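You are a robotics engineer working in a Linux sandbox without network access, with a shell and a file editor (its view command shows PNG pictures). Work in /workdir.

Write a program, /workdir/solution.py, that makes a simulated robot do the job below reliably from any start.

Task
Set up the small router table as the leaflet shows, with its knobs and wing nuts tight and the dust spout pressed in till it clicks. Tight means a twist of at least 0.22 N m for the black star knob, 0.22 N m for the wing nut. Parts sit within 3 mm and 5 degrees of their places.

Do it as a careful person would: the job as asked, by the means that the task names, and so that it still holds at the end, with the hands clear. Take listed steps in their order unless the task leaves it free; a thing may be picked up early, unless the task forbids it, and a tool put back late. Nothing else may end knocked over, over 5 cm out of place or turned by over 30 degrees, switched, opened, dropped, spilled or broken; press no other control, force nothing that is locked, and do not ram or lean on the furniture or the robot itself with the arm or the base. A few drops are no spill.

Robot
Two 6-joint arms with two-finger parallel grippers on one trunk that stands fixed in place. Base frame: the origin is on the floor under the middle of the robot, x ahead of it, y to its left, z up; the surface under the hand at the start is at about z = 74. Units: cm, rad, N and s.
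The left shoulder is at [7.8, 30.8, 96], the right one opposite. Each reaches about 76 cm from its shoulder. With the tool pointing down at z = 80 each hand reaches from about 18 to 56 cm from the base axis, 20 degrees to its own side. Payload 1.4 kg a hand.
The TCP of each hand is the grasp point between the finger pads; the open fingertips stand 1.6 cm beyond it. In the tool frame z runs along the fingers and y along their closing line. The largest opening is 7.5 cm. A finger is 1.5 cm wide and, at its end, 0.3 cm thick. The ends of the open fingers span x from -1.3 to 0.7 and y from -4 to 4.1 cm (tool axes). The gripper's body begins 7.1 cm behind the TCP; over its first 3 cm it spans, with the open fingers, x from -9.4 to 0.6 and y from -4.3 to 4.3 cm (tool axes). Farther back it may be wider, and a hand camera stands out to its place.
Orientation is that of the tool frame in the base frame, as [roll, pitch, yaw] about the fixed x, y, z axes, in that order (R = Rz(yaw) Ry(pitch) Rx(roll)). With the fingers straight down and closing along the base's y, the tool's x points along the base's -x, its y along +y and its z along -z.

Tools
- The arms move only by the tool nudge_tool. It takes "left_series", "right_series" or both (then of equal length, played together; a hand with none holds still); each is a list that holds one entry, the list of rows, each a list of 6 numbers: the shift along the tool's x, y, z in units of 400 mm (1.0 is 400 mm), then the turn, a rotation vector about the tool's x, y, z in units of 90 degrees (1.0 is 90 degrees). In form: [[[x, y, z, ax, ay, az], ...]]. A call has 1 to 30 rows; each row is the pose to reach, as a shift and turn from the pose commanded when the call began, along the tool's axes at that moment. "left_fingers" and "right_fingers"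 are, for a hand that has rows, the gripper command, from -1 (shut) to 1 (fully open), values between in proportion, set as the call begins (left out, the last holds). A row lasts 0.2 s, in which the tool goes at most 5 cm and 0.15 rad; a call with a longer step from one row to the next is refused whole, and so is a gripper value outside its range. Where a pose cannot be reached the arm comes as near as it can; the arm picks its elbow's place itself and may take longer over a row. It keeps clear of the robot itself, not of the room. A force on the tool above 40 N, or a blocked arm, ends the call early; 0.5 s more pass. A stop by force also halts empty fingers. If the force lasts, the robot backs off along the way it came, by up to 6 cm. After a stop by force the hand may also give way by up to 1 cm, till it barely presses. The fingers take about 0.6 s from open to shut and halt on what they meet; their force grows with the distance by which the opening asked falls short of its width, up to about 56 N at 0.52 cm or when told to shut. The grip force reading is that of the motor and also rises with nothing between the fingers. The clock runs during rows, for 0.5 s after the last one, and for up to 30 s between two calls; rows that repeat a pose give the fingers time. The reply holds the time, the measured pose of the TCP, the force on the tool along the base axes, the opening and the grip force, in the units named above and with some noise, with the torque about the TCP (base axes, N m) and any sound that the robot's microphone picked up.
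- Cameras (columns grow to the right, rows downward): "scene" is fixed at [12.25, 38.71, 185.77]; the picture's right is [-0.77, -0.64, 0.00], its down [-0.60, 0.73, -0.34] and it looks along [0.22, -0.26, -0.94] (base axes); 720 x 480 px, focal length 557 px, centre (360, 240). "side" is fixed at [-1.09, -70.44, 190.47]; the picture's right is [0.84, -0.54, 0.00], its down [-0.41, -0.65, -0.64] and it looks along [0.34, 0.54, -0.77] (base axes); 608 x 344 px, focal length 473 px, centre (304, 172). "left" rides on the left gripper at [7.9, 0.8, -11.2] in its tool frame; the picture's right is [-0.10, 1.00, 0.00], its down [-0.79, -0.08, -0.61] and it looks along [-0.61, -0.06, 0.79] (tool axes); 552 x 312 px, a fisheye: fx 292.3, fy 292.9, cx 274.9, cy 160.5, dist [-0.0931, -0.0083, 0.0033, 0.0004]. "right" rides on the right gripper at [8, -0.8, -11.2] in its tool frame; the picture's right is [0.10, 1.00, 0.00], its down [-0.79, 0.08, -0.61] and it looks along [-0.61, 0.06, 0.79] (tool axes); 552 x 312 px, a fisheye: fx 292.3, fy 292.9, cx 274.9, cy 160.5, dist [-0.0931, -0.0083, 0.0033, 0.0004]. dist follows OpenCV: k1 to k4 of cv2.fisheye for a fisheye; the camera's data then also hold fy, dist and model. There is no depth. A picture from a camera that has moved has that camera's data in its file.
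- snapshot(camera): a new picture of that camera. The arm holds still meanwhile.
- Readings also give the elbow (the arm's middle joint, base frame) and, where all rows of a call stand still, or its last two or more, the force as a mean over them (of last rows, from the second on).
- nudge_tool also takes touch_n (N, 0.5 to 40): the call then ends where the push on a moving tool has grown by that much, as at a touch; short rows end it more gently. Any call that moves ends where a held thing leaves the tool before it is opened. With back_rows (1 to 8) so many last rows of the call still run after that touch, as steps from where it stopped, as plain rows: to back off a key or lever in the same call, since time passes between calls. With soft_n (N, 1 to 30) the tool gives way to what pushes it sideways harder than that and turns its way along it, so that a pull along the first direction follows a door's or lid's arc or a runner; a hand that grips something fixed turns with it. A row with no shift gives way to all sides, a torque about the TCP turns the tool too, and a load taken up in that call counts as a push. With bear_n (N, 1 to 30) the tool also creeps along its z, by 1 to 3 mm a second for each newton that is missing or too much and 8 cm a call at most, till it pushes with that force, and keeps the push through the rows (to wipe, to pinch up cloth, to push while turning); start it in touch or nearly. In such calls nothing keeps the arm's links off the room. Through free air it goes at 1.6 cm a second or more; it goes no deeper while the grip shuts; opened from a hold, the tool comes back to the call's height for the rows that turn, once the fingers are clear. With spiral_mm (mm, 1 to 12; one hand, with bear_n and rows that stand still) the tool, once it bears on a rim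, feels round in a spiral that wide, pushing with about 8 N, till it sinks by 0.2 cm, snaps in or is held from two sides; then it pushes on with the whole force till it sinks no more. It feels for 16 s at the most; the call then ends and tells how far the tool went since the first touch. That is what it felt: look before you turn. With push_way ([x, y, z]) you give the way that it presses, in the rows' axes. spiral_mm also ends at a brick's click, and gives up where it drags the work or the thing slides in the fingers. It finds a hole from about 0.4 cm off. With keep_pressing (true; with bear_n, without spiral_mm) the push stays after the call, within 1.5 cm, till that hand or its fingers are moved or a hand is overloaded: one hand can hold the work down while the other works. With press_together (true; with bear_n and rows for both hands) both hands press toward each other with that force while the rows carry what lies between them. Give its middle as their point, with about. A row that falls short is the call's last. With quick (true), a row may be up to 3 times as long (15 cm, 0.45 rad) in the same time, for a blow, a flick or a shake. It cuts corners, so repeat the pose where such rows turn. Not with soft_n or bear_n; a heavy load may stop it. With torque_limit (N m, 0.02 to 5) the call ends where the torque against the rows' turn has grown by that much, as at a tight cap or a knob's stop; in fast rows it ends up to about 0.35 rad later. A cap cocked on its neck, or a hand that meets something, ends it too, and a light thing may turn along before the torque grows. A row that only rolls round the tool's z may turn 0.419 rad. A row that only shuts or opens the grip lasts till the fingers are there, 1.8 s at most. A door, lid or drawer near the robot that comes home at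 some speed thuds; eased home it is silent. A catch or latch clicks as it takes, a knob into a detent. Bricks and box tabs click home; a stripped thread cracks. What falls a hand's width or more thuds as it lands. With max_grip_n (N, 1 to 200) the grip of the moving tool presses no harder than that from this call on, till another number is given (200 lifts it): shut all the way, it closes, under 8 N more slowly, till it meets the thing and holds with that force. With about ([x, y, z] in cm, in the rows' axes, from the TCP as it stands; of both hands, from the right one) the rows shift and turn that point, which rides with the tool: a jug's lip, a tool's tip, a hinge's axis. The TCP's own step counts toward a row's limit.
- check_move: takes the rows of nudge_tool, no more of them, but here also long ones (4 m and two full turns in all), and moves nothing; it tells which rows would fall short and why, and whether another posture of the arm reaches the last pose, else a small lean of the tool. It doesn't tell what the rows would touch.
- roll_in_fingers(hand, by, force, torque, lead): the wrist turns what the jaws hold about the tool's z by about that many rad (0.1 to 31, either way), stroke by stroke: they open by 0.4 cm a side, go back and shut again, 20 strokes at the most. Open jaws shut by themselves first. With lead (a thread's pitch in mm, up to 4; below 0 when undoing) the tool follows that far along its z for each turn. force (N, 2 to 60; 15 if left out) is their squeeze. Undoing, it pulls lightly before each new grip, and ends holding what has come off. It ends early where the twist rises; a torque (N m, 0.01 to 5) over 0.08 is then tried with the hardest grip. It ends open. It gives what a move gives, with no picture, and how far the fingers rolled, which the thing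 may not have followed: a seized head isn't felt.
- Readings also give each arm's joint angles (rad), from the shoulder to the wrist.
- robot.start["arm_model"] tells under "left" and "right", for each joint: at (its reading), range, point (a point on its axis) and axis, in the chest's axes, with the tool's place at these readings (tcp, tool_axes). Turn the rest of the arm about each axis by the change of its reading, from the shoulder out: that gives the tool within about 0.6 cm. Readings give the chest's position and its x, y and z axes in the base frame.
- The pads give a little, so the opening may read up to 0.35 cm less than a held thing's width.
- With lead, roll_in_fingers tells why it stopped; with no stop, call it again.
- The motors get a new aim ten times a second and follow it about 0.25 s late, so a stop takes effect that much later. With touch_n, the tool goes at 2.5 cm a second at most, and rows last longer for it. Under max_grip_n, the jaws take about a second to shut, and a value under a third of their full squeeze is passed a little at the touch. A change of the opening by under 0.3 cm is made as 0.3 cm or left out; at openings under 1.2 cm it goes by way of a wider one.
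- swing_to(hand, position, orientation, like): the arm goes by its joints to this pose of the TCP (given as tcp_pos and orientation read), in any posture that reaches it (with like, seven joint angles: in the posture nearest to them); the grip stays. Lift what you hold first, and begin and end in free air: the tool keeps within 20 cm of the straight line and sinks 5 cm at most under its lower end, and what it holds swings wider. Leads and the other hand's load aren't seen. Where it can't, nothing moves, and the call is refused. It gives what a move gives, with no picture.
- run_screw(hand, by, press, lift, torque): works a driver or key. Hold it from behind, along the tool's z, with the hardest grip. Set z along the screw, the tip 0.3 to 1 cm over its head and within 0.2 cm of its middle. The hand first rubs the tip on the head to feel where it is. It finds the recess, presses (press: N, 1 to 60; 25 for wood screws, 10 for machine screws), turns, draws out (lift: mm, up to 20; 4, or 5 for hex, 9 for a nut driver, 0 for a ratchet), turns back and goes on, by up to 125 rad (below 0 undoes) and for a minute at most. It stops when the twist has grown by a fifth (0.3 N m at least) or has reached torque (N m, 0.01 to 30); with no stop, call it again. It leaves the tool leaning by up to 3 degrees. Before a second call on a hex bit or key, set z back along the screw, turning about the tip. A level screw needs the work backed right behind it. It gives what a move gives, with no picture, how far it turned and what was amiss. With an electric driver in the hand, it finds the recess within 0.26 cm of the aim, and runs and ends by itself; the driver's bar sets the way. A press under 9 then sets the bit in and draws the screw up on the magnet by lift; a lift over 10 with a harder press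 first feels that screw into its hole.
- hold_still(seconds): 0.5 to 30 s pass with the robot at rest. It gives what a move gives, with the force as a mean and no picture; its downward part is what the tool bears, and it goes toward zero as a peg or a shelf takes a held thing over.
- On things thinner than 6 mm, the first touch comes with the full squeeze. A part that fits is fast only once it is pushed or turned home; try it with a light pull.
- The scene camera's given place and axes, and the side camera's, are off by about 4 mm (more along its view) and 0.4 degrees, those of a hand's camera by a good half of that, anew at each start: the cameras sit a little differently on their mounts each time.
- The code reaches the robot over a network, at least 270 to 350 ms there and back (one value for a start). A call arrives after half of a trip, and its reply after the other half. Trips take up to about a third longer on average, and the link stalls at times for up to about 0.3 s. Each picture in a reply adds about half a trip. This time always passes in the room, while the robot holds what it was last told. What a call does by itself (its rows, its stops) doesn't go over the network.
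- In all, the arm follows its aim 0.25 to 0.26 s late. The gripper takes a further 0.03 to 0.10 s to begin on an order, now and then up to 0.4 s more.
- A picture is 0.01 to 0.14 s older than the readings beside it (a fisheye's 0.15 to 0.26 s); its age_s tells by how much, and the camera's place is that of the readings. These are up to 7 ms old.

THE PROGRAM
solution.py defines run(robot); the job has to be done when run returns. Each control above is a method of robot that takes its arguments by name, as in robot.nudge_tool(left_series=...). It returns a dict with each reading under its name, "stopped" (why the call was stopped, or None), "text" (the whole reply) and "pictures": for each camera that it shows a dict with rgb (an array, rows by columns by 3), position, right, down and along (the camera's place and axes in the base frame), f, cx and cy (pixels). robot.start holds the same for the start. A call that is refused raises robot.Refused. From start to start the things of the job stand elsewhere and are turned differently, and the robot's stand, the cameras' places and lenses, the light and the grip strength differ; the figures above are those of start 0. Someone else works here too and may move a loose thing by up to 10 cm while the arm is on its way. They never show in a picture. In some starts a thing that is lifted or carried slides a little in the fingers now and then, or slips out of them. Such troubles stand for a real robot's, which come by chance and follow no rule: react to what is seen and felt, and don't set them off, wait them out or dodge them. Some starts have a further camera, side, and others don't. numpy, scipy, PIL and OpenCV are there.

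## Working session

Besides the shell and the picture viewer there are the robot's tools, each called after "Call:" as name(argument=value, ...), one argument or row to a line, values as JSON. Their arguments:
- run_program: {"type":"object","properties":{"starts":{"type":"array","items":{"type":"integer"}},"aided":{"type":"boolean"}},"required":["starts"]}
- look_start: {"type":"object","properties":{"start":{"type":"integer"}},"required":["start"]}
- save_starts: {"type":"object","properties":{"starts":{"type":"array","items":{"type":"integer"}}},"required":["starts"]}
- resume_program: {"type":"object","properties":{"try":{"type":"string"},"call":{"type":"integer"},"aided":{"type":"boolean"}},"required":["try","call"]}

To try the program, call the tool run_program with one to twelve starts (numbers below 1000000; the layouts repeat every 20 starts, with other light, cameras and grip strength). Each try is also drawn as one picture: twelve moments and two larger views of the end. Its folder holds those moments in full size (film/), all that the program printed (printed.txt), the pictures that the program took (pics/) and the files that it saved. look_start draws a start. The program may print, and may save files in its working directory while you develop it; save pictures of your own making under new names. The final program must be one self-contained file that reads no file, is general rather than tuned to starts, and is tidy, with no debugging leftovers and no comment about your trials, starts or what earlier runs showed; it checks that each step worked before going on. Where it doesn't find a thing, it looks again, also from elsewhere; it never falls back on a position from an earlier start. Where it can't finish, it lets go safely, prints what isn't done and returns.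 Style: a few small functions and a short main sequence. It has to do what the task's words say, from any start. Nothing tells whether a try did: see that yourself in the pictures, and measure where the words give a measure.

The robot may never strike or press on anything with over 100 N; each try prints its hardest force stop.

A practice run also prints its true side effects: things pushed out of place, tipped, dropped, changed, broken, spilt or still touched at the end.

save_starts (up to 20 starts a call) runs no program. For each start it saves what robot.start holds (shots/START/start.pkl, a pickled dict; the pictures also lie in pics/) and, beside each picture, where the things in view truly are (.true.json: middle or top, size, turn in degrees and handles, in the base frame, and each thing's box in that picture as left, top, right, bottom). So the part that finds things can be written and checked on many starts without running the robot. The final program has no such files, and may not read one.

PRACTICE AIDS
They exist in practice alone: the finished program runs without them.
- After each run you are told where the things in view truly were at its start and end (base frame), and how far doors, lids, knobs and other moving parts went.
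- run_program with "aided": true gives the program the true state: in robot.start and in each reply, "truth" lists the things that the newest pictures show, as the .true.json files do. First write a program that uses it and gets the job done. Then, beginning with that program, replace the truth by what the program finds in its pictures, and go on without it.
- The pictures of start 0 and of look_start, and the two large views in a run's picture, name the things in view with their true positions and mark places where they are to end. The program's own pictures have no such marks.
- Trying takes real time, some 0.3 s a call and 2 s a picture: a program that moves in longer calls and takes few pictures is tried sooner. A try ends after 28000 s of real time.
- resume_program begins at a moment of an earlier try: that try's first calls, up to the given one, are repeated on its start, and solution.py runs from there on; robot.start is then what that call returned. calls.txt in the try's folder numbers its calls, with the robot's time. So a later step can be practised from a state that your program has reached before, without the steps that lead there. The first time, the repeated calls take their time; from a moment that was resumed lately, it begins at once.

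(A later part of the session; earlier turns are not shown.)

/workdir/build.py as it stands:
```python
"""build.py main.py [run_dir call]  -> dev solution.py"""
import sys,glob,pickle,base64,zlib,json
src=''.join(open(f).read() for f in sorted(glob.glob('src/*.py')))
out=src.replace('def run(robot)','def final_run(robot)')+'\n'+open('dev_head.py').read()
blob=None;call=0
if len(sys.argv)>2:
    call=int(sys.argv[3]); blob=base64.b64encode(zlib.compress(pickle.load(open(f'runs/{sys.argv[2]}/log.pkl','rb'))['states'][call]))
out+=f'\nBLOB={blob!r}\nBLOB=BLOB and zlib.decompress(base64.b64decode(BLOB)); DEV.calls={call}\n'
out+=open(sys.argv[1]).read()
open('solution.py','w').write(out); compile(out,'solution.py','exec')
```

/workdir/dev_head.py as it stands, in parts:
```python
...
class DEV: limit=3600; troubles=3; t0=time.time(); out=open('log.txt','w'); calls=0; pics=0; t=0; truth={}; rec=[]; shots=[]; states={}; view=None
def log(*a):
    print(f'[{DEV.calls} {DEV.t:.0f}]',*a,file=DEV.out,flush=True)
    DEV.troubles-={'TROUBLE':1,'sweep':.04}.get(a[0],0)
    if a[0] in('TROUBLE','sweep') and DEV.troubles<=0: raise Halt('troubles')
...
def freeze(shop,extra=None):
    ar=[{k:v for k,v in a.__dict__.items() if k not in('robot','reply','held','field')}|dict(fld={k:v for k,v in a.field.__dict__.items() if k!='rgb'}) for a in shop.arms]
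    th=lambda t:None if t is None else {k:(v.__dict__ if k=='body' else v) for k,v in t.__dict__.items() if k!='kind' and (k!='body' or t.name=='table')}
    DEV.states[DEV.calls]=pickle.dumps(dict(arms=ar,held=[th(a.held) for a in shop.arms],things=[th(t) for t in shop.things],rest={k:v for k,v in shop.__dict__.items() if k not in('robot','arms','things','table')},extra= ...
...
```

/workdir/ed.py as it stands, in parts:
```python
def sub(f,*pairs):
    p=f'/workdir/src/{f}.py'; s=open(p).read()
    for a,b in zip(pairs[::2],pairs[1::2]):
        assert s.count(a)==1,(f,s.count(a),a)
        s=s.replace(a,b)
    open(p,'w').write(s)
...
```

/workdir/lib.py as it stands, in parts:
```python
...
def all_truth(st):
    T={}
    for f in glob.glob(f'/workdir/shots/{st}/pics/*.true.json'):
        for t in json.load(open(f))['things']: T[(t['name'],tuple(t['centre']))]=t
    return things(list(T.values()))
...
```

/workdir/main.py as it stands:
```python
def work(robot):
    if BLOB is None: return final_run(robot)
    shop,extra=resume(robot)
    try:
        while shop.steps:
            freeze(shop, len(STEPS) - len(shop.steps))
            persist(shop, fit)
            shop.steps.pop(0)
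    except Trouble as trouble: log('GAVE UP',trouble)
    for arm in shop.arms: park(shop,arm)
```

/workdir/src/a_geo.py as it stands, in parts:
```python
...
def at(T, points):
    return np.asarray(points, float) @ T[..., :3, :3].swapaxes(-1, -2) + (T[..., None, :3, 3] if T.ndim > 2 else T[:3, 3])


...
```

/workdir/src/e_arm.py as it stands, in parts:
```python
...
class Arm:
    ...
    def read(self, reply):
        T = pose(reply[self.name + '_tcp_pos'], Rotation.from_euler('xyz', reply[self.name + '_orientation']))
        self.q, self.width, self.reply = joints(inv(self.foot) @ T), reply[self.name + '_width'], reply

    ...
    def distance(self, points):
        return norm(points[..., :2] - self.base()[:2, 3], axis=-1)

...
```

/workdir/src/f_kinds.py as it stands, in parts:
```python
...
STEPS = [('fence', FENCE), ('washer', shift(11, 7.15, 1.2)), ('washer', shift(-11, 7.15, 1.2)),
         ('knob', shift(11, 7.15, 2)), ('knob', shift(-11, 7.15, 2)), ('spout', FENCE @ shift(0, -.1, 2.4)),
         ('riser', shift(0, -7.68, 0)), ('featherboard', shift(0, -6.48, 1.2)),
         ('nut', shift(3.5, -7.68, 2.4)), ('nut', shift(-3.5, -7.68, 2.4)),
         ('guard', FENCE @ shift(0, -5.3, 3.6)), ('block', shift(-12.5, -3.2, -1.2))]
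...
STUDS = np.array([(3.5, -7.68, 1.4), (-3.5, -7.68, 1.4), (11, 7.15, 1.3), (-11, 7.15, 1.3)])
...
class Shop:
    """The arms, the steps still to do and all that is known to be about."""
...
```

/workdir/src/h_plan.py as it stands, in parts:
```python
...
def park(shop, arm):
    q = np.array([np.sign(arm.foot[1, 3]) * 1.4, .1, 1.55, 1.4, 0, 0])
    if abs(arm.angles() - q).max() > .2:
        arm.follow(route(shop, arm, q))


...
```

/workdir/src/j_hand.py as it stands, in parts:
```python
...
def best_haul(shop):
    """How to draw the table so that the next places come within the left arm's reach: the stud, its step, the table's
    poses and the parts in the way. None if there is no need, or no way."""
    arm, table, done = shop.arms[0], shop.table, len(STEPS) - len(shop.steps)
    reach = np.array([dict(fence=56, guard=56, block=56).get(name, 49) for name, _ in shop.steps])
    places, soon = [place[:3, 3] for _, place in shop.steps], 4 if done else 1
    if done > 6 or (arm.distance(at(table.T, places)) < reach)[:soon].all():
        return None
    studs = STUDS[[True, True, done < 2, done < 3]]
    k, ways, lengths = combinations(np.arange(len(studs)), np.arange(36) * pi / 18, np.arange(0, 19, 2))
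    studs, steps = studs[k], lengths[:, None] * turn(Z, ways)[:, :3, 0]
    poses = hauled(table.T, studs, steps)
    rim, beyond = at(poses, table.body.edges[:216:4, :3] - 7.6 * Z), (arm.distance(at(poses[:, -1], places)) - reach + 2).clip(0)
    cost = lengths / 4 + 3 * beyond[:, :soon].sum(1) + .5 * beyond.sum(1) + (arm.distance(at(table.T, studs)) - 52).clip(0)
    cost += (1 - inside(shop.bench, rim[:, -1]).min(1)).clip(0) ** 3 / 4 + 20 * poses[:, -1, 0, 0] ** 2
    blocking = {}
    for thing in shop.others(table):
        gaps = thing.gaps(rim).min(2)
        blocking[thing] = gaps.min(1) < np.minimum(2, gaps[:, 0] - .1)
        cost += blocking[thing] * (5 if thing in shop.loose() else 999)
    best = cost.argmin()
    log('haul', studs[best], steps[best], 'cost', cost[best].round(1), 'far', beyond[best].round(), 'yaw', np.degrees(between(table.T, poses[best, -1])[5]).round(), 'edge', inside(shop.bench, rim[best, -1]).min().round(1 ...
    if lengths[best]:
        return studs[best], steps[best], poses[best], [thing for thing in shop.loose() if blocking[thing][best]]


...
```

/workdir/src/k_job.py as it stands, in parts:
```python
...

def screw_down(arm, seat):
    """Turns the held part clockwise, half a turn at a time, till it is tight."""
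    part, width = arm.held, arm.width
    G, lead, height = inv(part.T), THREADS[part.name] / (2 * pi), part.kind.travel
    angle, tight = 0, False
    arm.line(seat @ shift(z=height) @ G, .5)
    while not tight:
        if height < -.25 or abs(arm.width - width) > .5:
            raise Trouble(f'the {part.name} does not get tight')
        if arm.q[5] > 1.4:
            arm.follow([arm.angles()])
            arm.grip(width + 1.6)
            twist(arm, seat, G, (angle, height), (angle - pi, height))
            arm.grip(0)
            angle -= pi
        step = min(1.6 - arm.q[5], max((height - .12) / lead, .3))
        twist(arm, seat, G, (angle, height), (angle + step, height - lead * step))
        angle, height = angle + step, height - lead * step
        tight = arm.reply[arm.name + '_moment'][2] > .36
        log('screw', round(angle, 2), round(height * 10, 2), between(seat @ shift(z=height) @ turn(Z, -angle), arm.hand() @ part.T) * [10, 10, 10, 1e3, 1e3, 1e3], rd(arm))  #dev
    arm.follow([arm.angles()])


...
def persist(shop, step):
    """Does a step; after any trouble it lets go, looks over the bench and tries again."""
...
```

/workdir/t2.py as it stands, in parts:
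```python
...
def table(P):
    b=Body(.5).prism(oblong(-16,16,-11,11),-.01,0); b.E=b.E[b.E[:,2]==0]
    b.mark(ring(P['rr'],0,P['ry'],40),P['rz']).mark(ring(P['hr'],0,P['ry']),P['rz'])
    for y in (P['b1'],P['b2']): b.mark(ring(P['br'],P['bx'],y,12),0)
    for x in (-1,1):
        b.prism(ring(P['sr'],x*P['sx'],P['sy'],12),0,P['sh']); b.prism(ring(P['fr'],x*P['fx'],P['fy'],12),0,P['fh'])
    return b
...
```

View /workdir/start0/pics/000_scene.png

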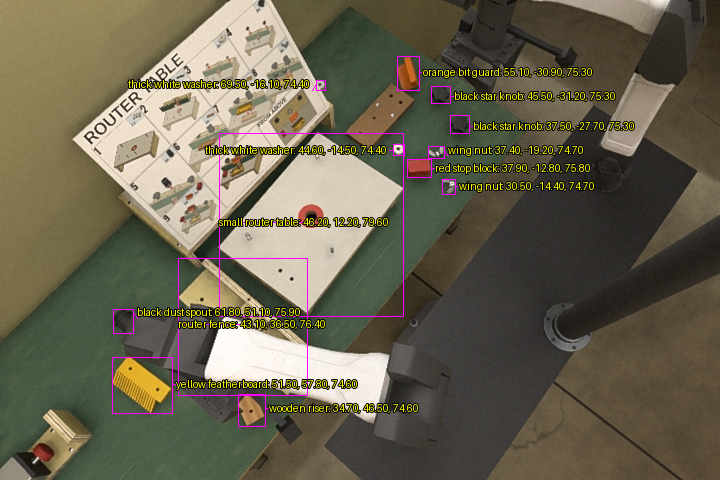

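```bash
cd /workdir && cat ed.py lib.py sv.py && python3 - <<'E'
from ed import *
sub('j_hand', """    arm, table, done = shop.arms[0], shop.table, len(STEPS) - len(shop.steps)
    reach = np.array([dict(fence=56, guard=56, block=56).get(name, 49) for name, _ in shop.steps])
    places, soon = [place[:3, 3] for _, place in shop.steps], 4 if done else 1
    if done > 6 or (arm.distance(at(table.T, places)) < reach)[:soon].all():
        return None
    studs = STUDS[[True, True, done < 2, done < 3]]
""", """    arm, table, names = shop.arms[0], shop.table, [name for name, _ in shop.steps]
    reach = np.array([dict(fence=56, guard=56, block=56).get(name, 49) for name in names])
    places, soon = [place[:3, 3] for _, place in shop.steps], 1 if 'fence' in names else 4
    if 'riser' not in names or (arm.distance(at(table.T, places)) < reach)[:soon].all():
        return None
    studs = STUDS[[True, True, names.count('washer') > 1, 'washer' in names]]
""")
E
python3 - <<'E'
import sys; sys.argv=['x']
exec(open('/workdir/lib.py').read())
for st in range(20):
    tr=all_truth(st); t=tr['table'][0]
    print(st,t['centre'][:2],t['yaw'],{k:[(round(x['centre'][0]),round(x['centre'][1]),x['tilt']) for x in v] for k,v in tr.items() if k in('spout','nut','guard','block','riser','featherboard')})
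E
```

```text
def sub(f,*pairs):
    p=f'/workdir/src/{f}.py'; s=open(p).read()
    for a,b in zip(pairs[::2],pairs[1::2]):
        assert s.count(a)==1,(f,s.count(a),a)
        s=s.replace(a,b)
    open(p,'w').write(s)
def cut(f,a,b,new):
    p=f'/workdir/src/{f}.py'; s=open(p).read(); i=s.index(a); j=s.index(b,i+1) if b else len(s)
    open(p,'w').write(s[:i]+new+s[j:])
import pickle,json,glob,sys
for _f in sorted(glob.glob('/workdir/src/*.py')): exec(compile(open(_f).read(),_f,'exec'))
from plot import panel,grid
np.set_printoptions(precision=2,suppress=True,linewidth=170)
def things(tr):
    T={}
    for t in (tr['things'] if isinstance(tr,dict) else tr): T.setdefault(t['name'].split()[-1],[]).append(t)
    return T
def overlay(v,items,s=2,crop=None,gamma=1):
    im=cv2.resize((255*(v.rgb[:,:,::-1]/255)**gamma).astype('u1'),None,fx=s,fy=s,interpolation=cv2.INTER_CUBIC)
    m=cv2.resize(v.free.astype("u1"),None,fx=s,fy=s,interpolation=cv2.INTER_NEAREST)
    if crop is None: cv2.drawContours(im,cv2.findContours(m,cv2.RETR_LIST,cv2.CHAIN_APPROX_NONE)[0],-1,(0,200,255),1)
    for i,(b,T) in enumerate(items):
        E=v.edges(b,T,[x for k,x in enumerate(items) if k!=i])
        for u in v.pixel(at(T,E[:,:3])): cv2.circle(im,(int((u[0]+.5)*s*8),int((u[1]+.5)*s*8)),5,[(255,0,255),(255,255,0),(255,0,0),(0,0,255)][i%4],-1,cv2.LINE_AA,3)
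    if crop is not None:
        c,r=crop; u=v.pixel(np.array(c,float)); im=cv2.getRectSubPix(im,(int(2*r*s),int(2*r*s)),(float(u[0]*s),float(u[1]*s)))
    return im
HEIGHT=dict(fence=4.8,riser=1.2,featherboard=1.2,washer=.8,knob=2.6,block=3.6,spout=5.2,guard=3.6,nut=2.2)
def true_pose(kind,t):
    if kind=='table': return shift(*t['centre'][:2],TOP)@turn(Z,np.radians(t['yaw']))
    return shift(*t['centre'])@turn(Z,np.radians(t['yaw']))@turn(X if kind in('guard','nut') else Y,np.radians(t['tilt']))@shift(z=-HEIGHT[kind]/2)
def log(*a): print(*a)
def record(a): pass
def all_truth(st):
    T={}
    for f in glob.glob(f'/workdir/shots/{st}/pics/*.true.json'):
        for t in json.load(open(f))['things']: T[(t['name'],tuple(t['centre']))]=t
    return things(list(T.values()))
def load_run(run):
    """calibrated views of a dev run: {call: view}"""
    D=pickle.load(open(f'runs/{run}/log.pkl','rb'))
    snaps=[int(l.split()[0]) for l in open(f'runs/{run}/calls.txt') if 'snapshot' in l]
    files=sorted((f for f in glob.glob(f'runs/{run}/pics/*.png') if not f.split('/')[-1].startswith('000')),key=lambda f:int(f.split('/')[-1].split('_')[0]))
    return D,dict(zip(snaps[-len(files):],files))
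def picture(f):
    return dict(json.load(open(f[:-4]+'.json')),rgb=cv2.imread(f)[:,:,::-1])
def hand_view(D,files,call):
    f=files[call]; h=f.split('_')[-1][:-4]; v=View(picture(f))
    S=pickle.loads(D['states'][max([k for k in D['states'] if k<=call] or [min(D['states'])])])
    a=Arm.__new__(Arm); a.__dict__.update(S['arms'][h=='right'])
    r=[r for r in D['rec'] if r['h']==h and r['call']<call][-1]; a.q,a.aim,a.width=r['q'],r['aim'],r['w']
    v.T,v.free[-70:,150:-130]=a.camera(),False; v.blank(gripper(a.width),a.hand(),3)
    for s in D['shots']:
        if s['call']==call and s.get('cam') is not None: v.T=s['cam']
    v.arm=a
    return v
exec(open('lib.py').read())
run=sys.argv[1]; D,files=load_run(run); ims=[]; import os
for call in map(int,sys.argv[2:]):
    S=[s for s in D['shots'] if s['call']==call]
    v=View(picture(files[call])); items=[]
    for s in S:
        v.T=s['cam']; v.free=np.unpackbits(s['free'])[:v.free.size].reshape(v.free.shape)>0
        b=SHAPES[s['name']]
        if s.get('body'): b=Body(1); b.__dict__.update(s['body'])
        if s['T'] is not None: items.append((b,s['T'],inv(s['cam'])@s['T']))
    items=[(b,v.T@rel) for b,T,rel in items]
    im=overlay(v,items if not os.environ.get('RAW') else [],float(os.environ.get('S',1.5)),gamma=float(os.environ.get('G',.8))); cv2.putText(im,str(call),(5,20),0,.7,(0,255,255),2); ims.append(im)
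grid(ims,int(os.environ.get('N',2)),'view/sv.png')
0 [46.2, 12.2] -87.0 {'guard': [(55, -31, 21)], 'block': [(38, -13, 0)], 'riser': [(35, 46, 0)], 'featherboard': [(52, 58, 0)], 'spout': [(62, 51, 94)], 'nut': [(37, -19, 90), (30, -14, 90)]}
1 [40.1, 22.8] -84.0 {'guard': [(38, -5, 21)], 'block': [(36, -15, 0)], 'riser': [(34, 71, 0)], 'featherboard': [(45, 61, 0)], 'spout': [(58, 73, 94)], 'nut': [(45, -5, 90), (65, -8, 90)]}
2 [35.3, 16.8] -92.0 {'guard': [(53, -18, 7)], 'block': [(29, -8, 0)], 'riser': [(37, 71, 0)], 'featherboard': [(48, 62, 0)], 'spout': [(62, 56, 94)], 'nut': [(51, -30, 90), (26, -18, 90)]}
3 [48.6, 16.2] -87.0 {'guard': [(48, -15, 21)], 'block': [(61, -27, 0)], 'riser': [(38, 69, 0)], 'featherboard': [(57, 54, 0)], 'spout': [(40, 50, 94)], 'nut': [(33, 0, 90), (37, -26, 90)]}
4 [51.5, 16.6] -91.0 {'guard': [(38, -27, 21)], 'block': [(45, -14, 0)], 'riser': [(41, 63, 0)], 'featherboard': [(51, 60, 0)], 'spout': [(66, 56, 94)], 'nut': [(39, -12, 90), (41, -22, 90)]}
5 [46.9, 14.6] -91.0 {'guard': [(49, -24, 21)], 'block': [(64, -17, 90)], 'riser': [(40, 67, 0)], 'featherboard': [(51, 61, 0)], 'spout': [(66, 60, 94)], 'nut': [(30, 8, 90), (72, -12, 90)]}
6 [50.3, 14.7] 91.0 {'guard': [(40, -34, 21)], 'block': [(64, -19, 46)], 'riser': [(45, 53, 0)], 'featherboard': [(66, 58, 0)], 'spout': [(72, 43, 94)], 'nut': [(64, -8, 90), (37, -6, 90)]}
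7 [49.9, 24.1] -87.0 {'guard': [(40, -21, 21)], 'block': [(64, -21, 0)], 'riser': [(41, 68, 0)], 'featherboard': [(52, 63, 0)], 'spout': [(63, 61, 94)], 'nut': [(36, -4, 90), (45, -13, 90)]}
8 [46.4, 17.2] -91.0 {'guard': [(42, -26, 21)], 'block': [(50, -10, 0)], 'riser': [(49, 69, 0)], 'featherboard': [(76, 48, 0)], 'spout': [(38, 56, 94)], 'nut': [(53, -22, 90), (40, -14, 90)]}
9 [45.7, 23.7] -88.0 {'guard': [(38, -19, 21)], 'block': [(42, -11, 0)], 'riser': [(30, 67, 0)], 'featherboard': [(42, 60, 0)], 'spout': [(63, 65, 94)], 'nut': [(33, -8, 90), (66, -17, 90)]}
10 [49.6, 27.5] -84.0 {'guard': [(48, -4, 21)], 'block': [(38, -21, 0)], 'riser': [(39, 63, 0)], 'featherboard': [(63, 78, 0)], 'spout': [(73, 60, 94)], 'nut': [(53, -19, 90), (67, -6, 90)]}
11 [44.8, 32.2] -84.0 {'guard': [(45, -3, 21)], 'block': [(63, 10, 0)], 'riser': [(36, 74, 0)], 'featherboard': [(49, 78, 0)], 'spout': [(72, 65, 94)], 'nut': [(35, -4, 90), (35, -15, 90)]}
12 [42.3, 28.5] -83.0 {'guard': [(43, -8, 21)], 'block': [(55, -12, 0)], 'riser': [(31, 76, 0)], 'featherboard': [(40, 74, 0)], 'spout': [(51, 72, 94)], 'nut': [(33, 4, 90), (70, 3, 90)]}
13 [55.0, 26.7] -95.0 {'guard': [(44, -11, 21)], 'block': [(45, 2, 0)], 'riser': [(49, 71, 0)], 'featherboard': [(47, 55, 0)], 'spout': [(38, 50, 94)], 'nut': [(54, -17, 90), (58, -10, 90)]}
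14 [48.9, 28.2] -82.0 {'guard': [(69, -5, 21)], 'block': [(42, -5, 0)], 'riser': [(39, 78, 0)], 'featherboard': [(52, 69, 0)], 'spout': [(72, 58, 94)], 'nut': [(53, -11, 90), (71, -14, 90)]}
15 [44.7, 17.5] -87.0 {'guard': [(36, -8, 21)], 'block': [(64, -11, 0)], 'riser': [(32, 43, 0)], 'featherboard': [(59, 67, 0)], 'spout': [(67, 46, 94)], 'nut': [(41, -4, 90), (43, -12, 90)]}
16 [45.5, 22.3] -91.0 {'guard': [(28, 9, 21)], 'block': [(61, -4, 0)], 'riser': [(52, 68, 0)], 'featherboard': [(35, 70, 0)], 'spout': [(56, 57, 94)], 'nut': [(32, -4, 90), (71, -13, 90)]}
17 [54.5, 14.5] -89.0 {'guard': [(54, -15, 21)], 'block': [(72, -23, 0)], 'riser': [(47, 47, 0)], 'featherboard': [(69, 55, 0)], 'spout': [(55, 59, 94)], 'nut': [(42, -33, 90), (52, -28, 90)]}
18 [39.0, 23.4] -88.0 {'guard': [(54, -6, 7)], 'block': [(62, -15, 0)], 'riser': [(36, 67, 0)], 'featherboard': [(50, 70, 0)], 'spout': [(50, 58, 94)], 'nut': [(25, -24, 90), (37, -1, 90)]}
19 [49.7, 26.0] -93.0 {'guard': [(66, -2, 21)], 'block': [(55, -22, 0)], 'riser': [(33, 34, 0)], 'featherboard': [(40, 60, 0)], 'spout': [(50, 71, 94)], 'nut': [(36, 4, 90), (66, -10, 90)]}
```

```bash
cd /workdir && python3 - <<'E'
from ed import *
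sub('k_job', "max((height - .12) / lead, .3))", "max((height - MARGIN[part.name]) / lead, .3))",
 "def screw_down(arm, seat):", "MARGIN = dict(knob=.12, nut=.28)\n\n\ndef screw_down(arm, seat):")
E
cat > order.py <<'E'
CENTRES={0:(46.2,12.2),1:(40.1,22.8),2:(35.3,16.8),3:(48.6,16.2),4:(51.5,16.6),5:(46.9,14.6),6:(50.3,14.7),7:(49.9,24.1),8:(46.4,17.2),9:(45.7,23.7),10:(49.6,27.5),11:(44.8,32.2),12:(42.3,28.5),13:(55,26.7),14:(48.9,28.2),15:(44.7,17.5),16:(45.5,22.3),17:(54.5,14.5),18:(39,23.4),19:(49.7,26)}
def work(robot):
    c=DEV.truth['table'][0]['centre'][:2]; st=min(CENTRES,key=lambda k:norm(np.subtract(CENTRES[k],c)))
    old=list(STEPS); new=[]
    for n in ORDER[st].split():
        k=[s[0] for s in old].index(n); new.append(old.pop(k))
    STEPS[:]=new+old; shop=Shop(robot)
    try:
        persist(shop,get_ready)
        for _ in new:
            freeze(shop, len(STEPS) - len(shop.steps)); persist(shop, fit); shop.steps.pop(0)
    except Trouble as trouble: log('GAVE UP',trouble)
    for arm in shop.arms: park(shop,arm)
    robot.snapshot(camera='scene')
E
cat order.py > e4.py; cat >> e4.py <<'E'
ORDER={3:'fence spout guard',18:'fence spout guard',0:'riser featherboard nut',7:'block riser featherboard nut',4:'fence guard block',1:'riser featherboard nut block',8:'riser featherboard block',10:'fence spout'}
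DEV.limit=1000
E
python3 build.py e4.py
```

```text
(no output)
```

Call:
run_program(
  starts=[3,18,0,7,4,1,8,10],
  aided=true,
)

```text
start 3: the program ran to its end; ended at 227 s after 87 calls; force stops 0; side effects: none; picture: runs/025_start3/film.png
truly, at the start (base frame, cm): small router table middle [48.6, 16.2, 79.6], turned -87.0 degrees; router fence middle [48.8, 40.9, 76.4], turned 2.0 degrees; orange bit guard middle [48.4, -14.7, 75.3], turned 61.0 degrees; red stop block middle [60.9, -26.9, 75.8], turned 64.0 degrees; wooden riser middle [38.2, 69.0, 74.6], turned 130.0 degrees; yellow featherboard middle [57.3, 54.0, 74.6], turned -85.0 degrees; thick white washer middle [40.6, -16.1, 74.4], turned -98.0 degrees; thick white washer middle [35.6, -6.0, 74.4], turned 91.0 degrees; black dust spout middle [39.8, 50.4, 75.9], turned -20.0 degrees; black star knob middle [45.0, -6.4, 75.3], turned -84.0 degrees; wing nut middle [32.8, -0.5, 74.7], turned 109.0 degrees; black star knob middle [45.8, -26.5, 75.3], turned -122.0 degrees; wing nut middle [37.3, -26.1, 74.7], turned -76.0 degrees
truly, at the end (base frame, cm): small router table middle [48.6, 16.2, 79.6], turned -87.0 degrees; router fence middle [53.9, 15.9, 86.7], turned -87.0 degrees; orange bit guard middle [48.4, -14.7, 75.3], turned 61.0 degrees; red stop block middle [60.9, -26.9, 75.8], turned 64.0 degrees; wooden riser middle [38.2, 69.0, 74.6], turned 130.0 degrees; yellow featherboard middle [57.3, 54.0, 74.6], turned -85.0 degrees; thick white washer middle [40.6, -16.1, 74.4], turned -98.0 degrees; thick white washer middle [35.6, -6.0, 74.4], turned 91.0 degrees; black dust spout middle [39.8, 50.4, 75.9], turned -20.0 degrees; black star knob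 middle [45.0, -6.4, 75.3], turned -84.0 degrees; wing nut middle [32.8, -0.5, 74.7], turned 109.0 degrees; black star knob middle [45.8, -26.5, 75.3], turned -122.0 degrees; wing nut middle [37.3, -26.1, 74.7], turned -76.0 degrees

start 18: the program ran to its end; ended at 747 s after 241 calls; force stops 0; side effects: none; picture: runs/025_start18/film.png
truly, at the start (base frame, cm): small router table middle [39.0, 23.4, 79.6], turned -88.0 degrees; router fence middle [38.1, 46.6, 76.4], turned 3.0 degrees; orange bit guard middle [53.5, -5.8, 76.1], turned -158.0 degrees; red stop block middle [61.8, -15.3, 75.8], turned 21.0 degrees; wooden riser middle [35.5, 66.8, 74.6], turned 112.0 degrees; yellow featherboard middle [49.7, 69.8, 74.6], turned -92.0 degrees; thick white washer middle [23.1, 20.7, 74.4], turned 99.0 degrees; thick white washer middle [37.1, -12.8, 74.4], turned -142.0 degrees; black dust spout middle [50.4, 57.8, 75.9], turned 76.0 degrees; black star knob middle [25.2, 1.6, 75.3], turned -88.0 degrees; wing nut middle [24.6, -24.2, 74.7], turned -160.0 degrees; black star knob middle [28.6, -6.1, 75.3], turned -175.0 degrees; wing nut middle [37.3, -0.8, 74.7], turned 80.0 degrees; router table leaflet middle [64.3, 22.0, 96.3], turned -90.0 degrees
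truly, at the end (base frame, cm): small router table middle [39.0, 23.4, 79.6], turned -88.0 degrees; router fence middle [31.4, -14.1, 77.6], turned -20.0 degrees; orange bit guard middle [53.5, -5.8, 76.1], turned -158.0 degrees; red stop block middle [61.8, -15.3, 75.8], turned 21.0 degrees; wooden riser middle [35.5, 66.8, 74.6], turned 112.0 degrees; yellow featherboard middle [49.7, 69.8, 74.6], turned -92.0 degrees; thick white washer middle [23.1, 20.7, 74.4], turned 99.0 degrees; black dust spout middle [31.1, -14.8, 80.1], turned -1.0 degrees; black star knob middle [25.2, 1.6, 75.3], turned -88.0 degrees; wing nut middle [24.6, -24.2, 74.7], turned -160.0 degrees; black star knob middle [28.6, -5.8, 75.5], turned -174.0 degrees; wing nut middle [37.3, -0.8, 74.7], turned 80.0 degrees; router table leaflet middle [64.3, 22.0, 96.3], turned -90.0 degrees

start 0: the program ran to its end; ended at 785 s after 300 calls; force stops 0; side effects: none; picture: runs/025_start0/film.png
truly, at the start (base frame, cm): small router table middle [46.2, 12.2, 79.6], turned -87.0 degrees; router fence middle [43.1, 36.5, 76.4], turned 0.0 degrees; orange bit guard middle [55.1, -30.9, 75.3], turned 141.0 degrees; red stop block middle [37.9, -12.8, 75.8], turned -45.0 degrees; wooden riser middle [34.7, 46.5, 74.6], turned -21.0 degrees; yellow featherboard middle [51.5, 57.8, 74.6], turned 5.0 degrees; thick white washer middle [44.6, -14.5, 74.4], turned -84.0 degrees; thick white washer middle [69.5, -16.1, 74.4], turned -118.0 degrees; black dust spout middle [61.8, 51.1, 75.9], turned 178.0 degrees; black star knob middle [37.5, -27.7, 75.3], turned 117.0 degrees; wing nut middle [37.4, -19.2, 74.7], turned 59.0 degrees; black star knob middle [45.5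, -31.2, 75.3], turned -180.0 degrees; wing nut middle [30.5, -14.4, 74.7], turned 149.0 degrees
truly, at the end (base frame, cm): small router table middle [46.1, 12.2, 79.6], turned -87.0 degrees; router fence middle [43.1, 36.5, 76.4], turned 0.0 degrees; orange bit guard middle [55.1, -30.9, 75.3], turned 141.0 degrees; red stop block middle [37.9, -12.8, 75.8], turned -45.0 degrees; wooden riser middle [38.6, 11.7, 82.8], turned -87.0 degrees; yellow featherboard middle [39.8, 11.8, 84.0], turned -87.0 degrees; thick white washer middle [44.6, -14.5, 74.4], turned -84.0 degrees; thick white washer middle [69.5, -16.1, 74.4], turned -118.0 degrees; black dust spout middle [61.8, 51.1, 75.9], turned 178.0 degrees; black star knob middle [37.5, -27.7, 75.3], turned 117.0 degrees; wing nut middle [37.4, -19.2, 74.7], turned 59.0 degrees; black star knob middle [45.5, -31.2, 75.3], turned -180.0 degrees; wing nut middle [38.7, 8.3, 85.7], turned 100.0 degrees; green hose plug middle [30.5, 79.4, 74.7], turned 90.0 degrees

start 7: the program ran to its end; ended at 714 s after 334 calls; force stops 0; side effects: none; picture: runs/025_start7/film.png
truly, at the start (base frame, cm): small router table middle [49.9, 24.1, 79.6], turned -87.0 degrees; router fence middle [49.1, 47.2, 76.4], turned -1.0 degrees; orange bit guard middle [39.8, -21.1, 75.3], turned -126.0 degrees; red stop block middle [63.9, -21.1, 75.8], turned -20.0 degrees; wooden riser middle [40.9, 68.2, 74.6], turned 80.0 degrees; yellow featherboard middle [52.5, 62.7, 74.6], turned -110.0 degrees; thick white washer middle [50.7, -8.1, 74.4], turned -106.0 degrees; thick white washer middle [34.2, 5.9, 74.4], turned 132.0 degrees; black dust spout middle [62.6, 60.6, 75.9], turned 179.0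 degrees; black star knob middle [44.5, -5.6, 75.3], turned -49.0 degrees; wing nut middle [36.1, -3.7, 74.7], turned 97.0 degrees; black star knob middle [47.9, 3.0, 75.3], turned 65.0 degrees; wing nut middle [44.6, -13.4, 74.7], turned -75.0 degrees
truly, at the end (base frame, cm): small router table middle [49.9, 24.1, 79.6], turned -87.0 degrees; router fence middle [49.1, 47.2, 76.4], turned -1.0 degrees; orange bit guard middle [39.8, -21.1, 75.3], turned -126.0 degrees; red stop block middle [46.1, 36.4, 82.8], turned 93.0 degrees; wooden riser middle [42.3, 23.8, 82.8], turned -88.0 degrees; yellow featherboard middle [43.5, 23.7, 84.0], turned -88.0 degrees; thick white washer middle [50.7, -8.1, 74.4], turned -106.0 degrees; thick white washer middle [34.2, 5.9, 74.4], turned 132.0 degrees; black dust spout middle [62.6, 60.6, 75.9], turned 179.0 degrees; black star knob middle [44.5, -5.6, 75.3], turned -49.0 degrees; wing nut middle [38.2, -1.8, 74.6], turned -18.0 degrees; black star knob middle [47.9, 3.0, 75.3], turned 65.0 degrees; wing nut middle [44.6, -13.4, 74.7], turned -75.0 degrees

start 4: the program ran to its end; ended at 513 s after 192 calls; force stops 0; side effects: none; picture: runs/025_start4/film.png
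truly, at the start (base frame, cm): small router table middle [51.5, 16.6, 79.6], turned -91.0 degrees; router fence middle [48.6, 41.9, 76.4], turned -5.0 degrees; orange bit guard middle [37.5, -27.2, 75.3], turned -175.0 degrees; red stop block middle [45.1, -14.0, 75.8], turned 114.0 degrees; wooden riser middle [40.9, 63.2, 74.6], turned 108.0 degrees; yellow featherboard middle [50.7, 60.2, 74.6], turned -88.0 degrees; thick white washer middle [57.0, -27.6, 74.4], turned -100.0 degrees; thick white washer middle [36.1, 19.5, 74.4], turned 126.0 degrees; black dust spout middle [65.9, 56.3, 75.9], turned -128.0 degrees; black star knob middle [48.7, -20.9, 75.3], turned -116.0 degrees; wing nut middle [38.6, -12.5, 74.7], turned 2.0 degrees; black star knob middle [41.3, -4.6, 75.3], turned 2.0 degrees; wing nut middle [40.9, -21.7, 74.7], turned 91.0 degrees
truly, at the end (base frame, cm): small router table middle [44.2, 23.4, 79.6], turned -98.0 degrees; router fence middle [49.4, 22.7, 84.6], turned -98.0 degrees; orange bit guard middle [44.2, 23.4, 87.6], turned -98.0 degrees; red stop block middle [42.7, 36.3, 82.8], turned 82.0 degrees; wooden riser middle [40.9, 63.2, 74.6], turned 108.0 degrees; yellow featherboard middle [50.7, 60.2, 74.6], turned -88.0 degrees; thick white washer middle [57.0, -27.6, 74.4], turned -100.0 degrees; thick white washer middle [35.4, -8.6, 74.4], turned 95.0 degrees; black dust spout middle [65.9, 56.3, 75.9], turned -128.0 degrees; black star knob middle [48.7, -20.9, 75.3], turned -116.0 degrees; wing nut middle [38.6, -12.5, 74.7], turned 2.0 degrees; black star knob middle [41.3, -4.6, 75.3], turned 2.0 degrees; wing nut middle [40.9, -21.7, 74.7], turned 91.0 degrees
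solution.py:795: RuntimeWarning: invalid value encountered in arccos
  log('plan', part.name, part.middle()[:2], len(poses), 'cost', total.min().round(1), shop.arms[a].name, 'first', best[a, 0, g].round(1), 'to', 'goal' if goal is not None and stage == len(poses) - 2 else poses[stage + 1][:2, 3], best[a, stage + 1, g].round(1), 'lean', *(np.degrees(np.arccos(-(T @ choice[0][g])[2, 2])).round() for T in (part.T @ take, poses[stage + 1] @ put)))  #dev

start 1: the program ran to its end; ended at 825 s after 322 calls; force stops 0; side effects: none; picture: runs/025_start1/film.png
truly, at the start (base frame, cm): small router table middle [40.1, 22.8, 79.6], turned -84.0 degrees; router fence middle [48.1, 49.9, 76.4], turned -4.0 degrees; orange bit guard middle [37.5, -5.2, 75.3], turned 0.0 degrees; red stop block middle [36.1, -15.1, 75.8], turned 18.0 degrees; wooden riser middle [34.2, 70.8, 74.6], turned 80.0 degrees; yellow featherboard middle [44.9, 60.7, 74.6], turned 8.0 degrees; thick white washer middle [56.2, 4.7, 74.4], turned -142.0 degrees; thick white washer middle [27.7, -11.3, 74.4], turned -96.0 degrees; black dust spout middle [58.4, 73.0, 75.9], turned -10.0 degrees; black star knob middle [42.7, -19.2, 75.3], turned -57.0 degrees; wing nut middle [44.9, -5.2, 74.7], turned 139.0 degrees; black star knob middle [30.8, -23.3, 75.3], turned -96.0 degrees; wing nut middle [64.8, -8.5, 74.7], turned 108.0 degrees; router table leaflet middle [69.3, 22.0, 96.3], turned -90.0 degrees
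truly, at the end (base frame, cm): small router table middle [40.0, 22.8, 79.6], turned -85.0 degrees; router fence middle [48.1, 49.9, 76.4], turned -4.0 degrees; orange bit guard middle [37.5, -5.2, 75.3], turned 0.0 degrees; red stop block middle [35.7, 35.0, 82.8], turned 95.0 degrees; wooden riser middle [32.5, 22.1, 82.8], turned -85.0 degrees; yellow featherboard middle [33.6, 22.3, 84.0], turned -85.0 degrees; thick white washer middle [56.2, 4.7, 74.4], turned -142.0 degrees; thick white washer middle [27.7, -11.3, 74.4], turned -96.0 degrees; black dust spout middle [58.4, 73.0, 75.9], turned -10.0 degrees; black star knob middle [42.7, -19.2, 75.3], turned -57.0 degrees; wing nut middle [32.8, 18.6, 85.7], turned 91.0 degrees; black star knob middle [30.8, -23.3, 75.3], turned -96.0 degrees; wing nut middle [64.8, -8.5, 74.7], turned 108.0 degrees

start 8: the program ran to its end; ended at 332 s after 116 calls; force stops 0; side effects: none; picture: runs/025_start8/film.png
truly, at the start (base frame, cm): small router table middle [46.4, 17.2, 79.6], turned -91.0 degrees; router fence middle [50.3, 42.9, 76.4], turned 10.0 degrees; orange bit guard middle [42.3, -25.7, 75.3], turned -104.0 degrees; red stop block middle [49.8, -9.9, 75.8], turned 164.0 degrees; wooden riser middle [48.9, 68.6, 74.6], turned -89.0 degrees; yellow featherboard middle [76.0, 48.4, 74.6], turned -101.0 degrees; thick white washer middle [70.4, -24.5, 74.4], turned -54.0 degrees; thick white washer middle [71.1, -8.0, 74.4], turned -54.0 degrees; black dust spout middle [38.0, 56.2, 75.9], turned -57.0 degrees; black star knob middle [49.4, -3.0, 75.3], turned 179.0 degrees; wing nut middle [52.8, -22.4, 74.7], turned 178.0 degrees; black star knob middle [42.4, -7.3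, 75.3], turned -129.0 degrees; wing nut middle [40.4, -14.3, 74.7], turned 137.0 degrees
truly, at the end (base frame, cm): small router table middle [46.4, 17.2, 79.6], turned -91.0 degrees; router fence middle [50.3, 42.9, 76.4], turned 10.0 degrees; orange bit guard middle [42.3, -25.7, 75.3], turned -104.0 degrees; red stop block middle [49.8, -9.9, 75.8], turned 164.0 degrees; wooden riser middle [48.9, 68.6, 74.6], turned -89.0 degrees; yellow featherboard middle [76.0, 48.4, 74.6], turned -101.0 degrees; thick white washer middle [70.4, -24.5, 74.4], turned -54.0 degrees; thick white washer middle [71.1, -8.0, 74.4], turned -54.0 degrees; black dust spout middle [38.0, 56.2, 75.9], turned -57.0 degrees; black star knob middle [49.4, -3.0, 75.3], turned 179.0 degrees; wing nut middle [52.8, -22.4, 74.7], turned 178.0 degrees; black star knob middle [42.4, -7.3, 75.3], turned -129.0 degrees; wing nut middle [40.4, -14.3, 74.7], turned 137.0 degrees; router table leaflet middle [74.3, 17.0, 96.3], turned -90.0 degrees

start 10: the program ran to its end; ended at 768 s after 267 calls; force stops 0; side effects: rt port is still touched; picture: runs/025_start10/film.png
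truly, at the start (base frame, cm): small router table middle [49.6, 27.5, 79.6], turned -84.0 degrees; router fence middle [48.6, 51.9, 76.4], turned 0.0 degrees; orange bit guard middle [47.8, -4.5, 75.3], turned 51.0 degrees; red stop block middle [37.8, -21.4, 75.8], turned -125.0 degrees; wooden riser middle [39.0, 63.0, 74.6], turned -153.0 degrees; yellow featherboard middle [63.0, 77.8, 74.6], turned -156.0 degrees; thick white washer middle [43.9, 6.7, 74.4], turned 166.0 degrees; thick white washer middle [35.8, -9.7, 74.4], turned 137.0 degrees; black dust spout middle [73.1, 59.6, 75.9], turned 25.0 degrees; black star knob middle [46.1, -15.5, 75.3], turned 97.0 degrees; wing nut middle [53.1, -19.3, 74.7], turned -28.0 degrees; black star knob middle [32.4, 6.7, 75.3], turned -100.0 degrees; wing nut middle [67.4, -6.5, 74.7], turned 159.0 degrees
truly, at the end (base frame, cm): small router table middle [45.0, 26.6, 79.6], turned -95.0 degrees; router fence middle [50.3, 26.0, 84.6], turned -95.0 degrees; orange bit guard middle [47.8, -4.5, 75.3], turned 51.0 degrees; red stop block middle [37.8, -21.4, 75.8], turned -125.0 degrees; wooden riser middle [39.0, 63.0, 74.6], turned -153.0 degrees; yellow featherboard middle [63.0, 77.8, 74.6], turned -156.0 degrees; thick white washer middle [43.9, 6.7, 74.4], turned 166.0 degrees; thick white washer middle [35.8, -9.7, 74.4], turned 137.0 degrees; black dust spout middle [50.3, 26.0, 87.2], turned -42.0 degrees; black star knob middle [46.1, -15.5, 75.3], turned 97.0 degrees; wing nut middle [53.1, -19.3, 74.7], turned -28.0 degrees; black star knob middle [32.4, 6.7, 75.3], turned -100.0 degrees; wing nut middle [67.4, -6.5, 74.7], turned 159.0 degrees; router table leaflet middle [74.3, 27.0, 96.3],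 turned -90.0 degrees
```

```bash
cd /workdir; for s in 3 18 0 7 4 1 8 10; do echo "== $s"; grep "TROUBLE\|HALT\|END\|Traceback\|Error\|GAVE\|STOP\|EXTRA\|check\|STATE" runs/025_start$s/log.txt | cut -c1-220; done
```

```text
== 3
[35 105] STATE 0
[47 141] STATE held
[70 177] TROUBLE the fence is not in the hand as it should be
[81 197] TROUBLE the table cannot be taken hold of
[87 217] TROUBLE the table cannot be taken hold of
[87 217] HALT troubles
[87 217] END real 288 cpu 49
== 18
[33 105] STATE 0
[52 201] TROUBLE no fence is to be found
[71 249] STATE held
[88 277] check fence 0.9 [ 0.76  0.13  0.54  0.01 -0.7  -0.2 ] TRUE [ 0.53 -0.83 -0.  ] tilt 0 yaw -1.0
[88 277] STATE 1
[140 429] STATE held
[156 460] EXTRA {'heard': 'snap'}
[158 463] TROUBLE the spout does not go home
[241 746] HALT troubles
[241 746] END real 963 cpu 159
== 0
[34 106] STATE 0
[46 139] STATE held
[61 166] check riser 0.85 [ 0.9  -1.23 -1.34 -0.04 -0.03 -0.25] TRUE [ 1.69 -0.98  0.  ] tilt 0 yaw -180.0
[61 166] STATE 1
[71 187] STATE held
[106 236] check featherboard 0.88 [ 0.53 -1.06 -1.16  0.2  -0.15  0.23] TRUE [ 0.71 -0.61  0.  ] tilt 0 yaw 0.0
[106 236] STATE 2
[138 330] EXTRA {'stopped': 'stopped in row 2 (left hand): the held thing left the tool; the commanded pose is now the measured one', 'stopped in row 2 (left hand)': 'the held thing left the tool; the commanded pose is n
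[138 330] STOP {'stopped': 'stopped in row 2 (left hand): the held thing left the tool; the commanded pose is now the measured one', 'stopped in row 2 (left hand)': 'the held thing left the tool; the commanded pose is no
[142 336] TROUBLE the fingers missed the nut
[163 389] TROUBLE the fingers missed the nut
[222 546] STATE held
[297 774] check nut 0.51 [ 0.01  0.23  0.16 -0.23 -0.21  6.86] TRUE [ 0.86 -0.03  0.  ] tilt 0 yaw -173.0
[300 784] END real 944 cpu 58
== 7
[33 100] STATE 0
[63 175] STATE held
[80 203] check block 0.95 [ 1.19 -0.11 -2.12  0.04  0.12 -0.31] TRUE [ 0.5  -0.15  0.  ] tilt 0 yaw 0.0
[80 203] STATE 1
[90 224] STATE held
[192 362] TROUBLE the riser does not go in
[220 430] STATE held
[235 459] check riser 0.79 [ 1.2  -0.18 -1.21  0.05  0.06 -0.26] TRUE [0.69 1.02 0.  ] tilt 0 yaw 179.0
[235 459] STATE 2
[245 487] EXTRA {'stopped': 'stopped in row 5 (left hand): the held thing left the tool; the commanded pose is now the measured one', 'stopped in row 5 (left hand)': 'the held thing left the tool; the commanded pose is n
[245 487] STOP {'stopped': 'stopped in row 5 (left hand): the held thing left the tool; the commanded pose is now the measured one', 'stopped in row 5 (left hand)': 'the held thing left the tool; the commanded pose is no
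[246 488] TROUBLE the left arm was stopped
[283 575] STATE held
[298 604] check featherboard 0.82 [ 0.71  1.04 -1.63  0.36 -0.03 -0.61] TRUE [ 0.71 -0.61  0.  ] tilt 0 yaw -1.0
[298 604] STATE 3
[334 714] TROUBLE the fingers missed the nut
[334 714] HALT troubles
[334 714] END real 869 cpu 56
== 4
[34 108] STATE 0
[46 143] STATE held
[61 170] check fence 0.86 [ 0.69 -0.28  0.8  -0.03 -0.93 -0.28] TRUE [ 0.51 -1.08 -0.  ] tilt 0 yaw 0.0
[61 170] STATE 1
[127 365] STATE held
[141 389] check guard 0.74 [ 0.4  -0.21 -1.06  0.37 -0.12 -0.1 ] TRUE [ 0.5  -0.07  0.  ] tilt 0 yaw 0.0
[141 389] STATE 2
[173 478] STATE held
[190 505] check block 0.9 [ 0.45 -0.21 -1.33 -0.2  -0.07  0.1 ] TRUE [-0.71  0.76  0.  ] tilt 0 yaw 0.0
[192 512] END real 589 cpu 41
== 1
[33 101] STATE 0
[45 136] STATE held
[72 180] check riser 0.9 [ 1.35 -0.95 -1.5  -0.22  0.1   0.  ] TRUE [1.38 1.03 0.  ] tilt 0 yaw 0.0
[72 180] STATE 1
[77 199] TROUBLE the featherboard is not where it was
[96 244] STATE held
[111 270] check featherboard 0.86 [ 0.5  -0.61 -1.39 -0.05 -0.2  -0.04] TRUE [0.45 0.77 0.  ] tilt 0 yaw 0.0
[111 270] STATE 2
[162 406] STATE held
[238 634] check nut 0.59 [-0.33  0.28  0.34 -0.32 -0.03 -4.21] TRUE [ 1.46 -0.44  0.  ] tilt 0 yaw 176.0
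[238 634] STATE 3
[254 681] STATE held
[276 716] TROUBLE the block does not go home
[304 789] STATE held
[319 814] check block 0.95 [ 0.5  -0.4  -1.61  0.26  0.03 -0.48] TRUE [-0.23  0.26  0.  ] tilt 0 yaw -180.0
[322 825] END real 1017 cpu 61
== 8
[34 102] TROUBLE the right camera does not find the table
[75 219] TROUBLE the right camera does not find the table
[116 332] TROUBLE the right camera does not find the table
[116 332] HALT troubles
[116 332] END real 356 cpu 55
== 10
[32 104] STATE 0
[45 142] STATE held
[60 169] check fence 0.94 [ 0.45 -0.22  0.55  0.05 -0.46 -0.02] TRUE [ 0.79 -0.49 -0.  ] tilt 0 yaw 0.0
[60 169] STATE 1
[70 196] TROUBLE the table is not where it should be
[198 622] STATE held
[215 653] EXTRA {'stopped': 'stopped in row 4 (left hand): the arm was blocked; the commanded pose is now the measured one', 'stops so far': 1, 'stopped in row 4 (left hand)': 'the arm was blocked; the commanded pose is 
[215 653] STOP {'stopped': 'stopped in row 4 (left hand): the arm was blocked; the commanded pose is now the measured one', 'stopped in row 4 (left hand)': 'the arm was blocked; the commanded pose is now the measured one
[216 654] TROUBLE the left arm was stopped
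[218 658] EXTRA {'stops so far': 1}
[219 665] EXTRA {'stops so far': 1}
[220 671] EXTRA {'stops so far': 1}
[222 673] EXTRA {'stops so far': 1}
[223 675] EXTRA {'stops so far': 1}
[224 676] EXTRA {'stops so far': 1}
[225 678] EXTRA {'stops so far': 1}
[226 680] EXTRA {'stops so far': 1}
[227 682] EXTRA {'stops so far': 1}
[231 690] EXTRA {'stops so far': 1}
[232 694] EXTRA {'stops so far': 1}
[235 711] EXTRA {'stops so far': 1}
[237 721] EXTRA {'stops so far': 1}
[239 723] EXTRA {'stops so far': 1}
[241 726] EXTRA {'stops so far': 1}
[242 728] EXTRA {'stops so far': 1}
[243 730] EXTRA {'stops so far': 1}
[244 730] STATE held
[245 737] EXTRA {'stops so far': 1}
[246 739] EXTRA {'stops so far': 1}
[248 741] EXTRA {'stops so far': 1}
[250 743] EXTRA {'stops so far': 1}
[251 744] EXTRA {'stops so far': 1}
[252 746] EXTRA {'stops so far': 1}
[254 748] EXTRA {'stops so far': 1}
[255 750] EXTRA {'stops so far': 1}
[257 752] EXTRA {'stops so far': 1}
[258 755] EXTRA {'stops so far': 1}
[260 757] EXTRA {'stops so far': 1}
[261 759] EXTRA {'stops so far': 1}
[262 760] EXTRA {'stops so far': 1}
[263 762] EXTRA {'stops so far': 1}
[264 763] EXTRA {'stops so far': 1}
[265 765] EXTRA {'heard': 'snap', 'stops so far': 1}
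[266 766] EXTRA {'stops so far': 1}
[267 768] EXTRA {'stops so far': 1}
[267 768] TROUBLE the spout does not go home
[267 768] HALT troubles
[267 768] END real 943 cpu 117
```

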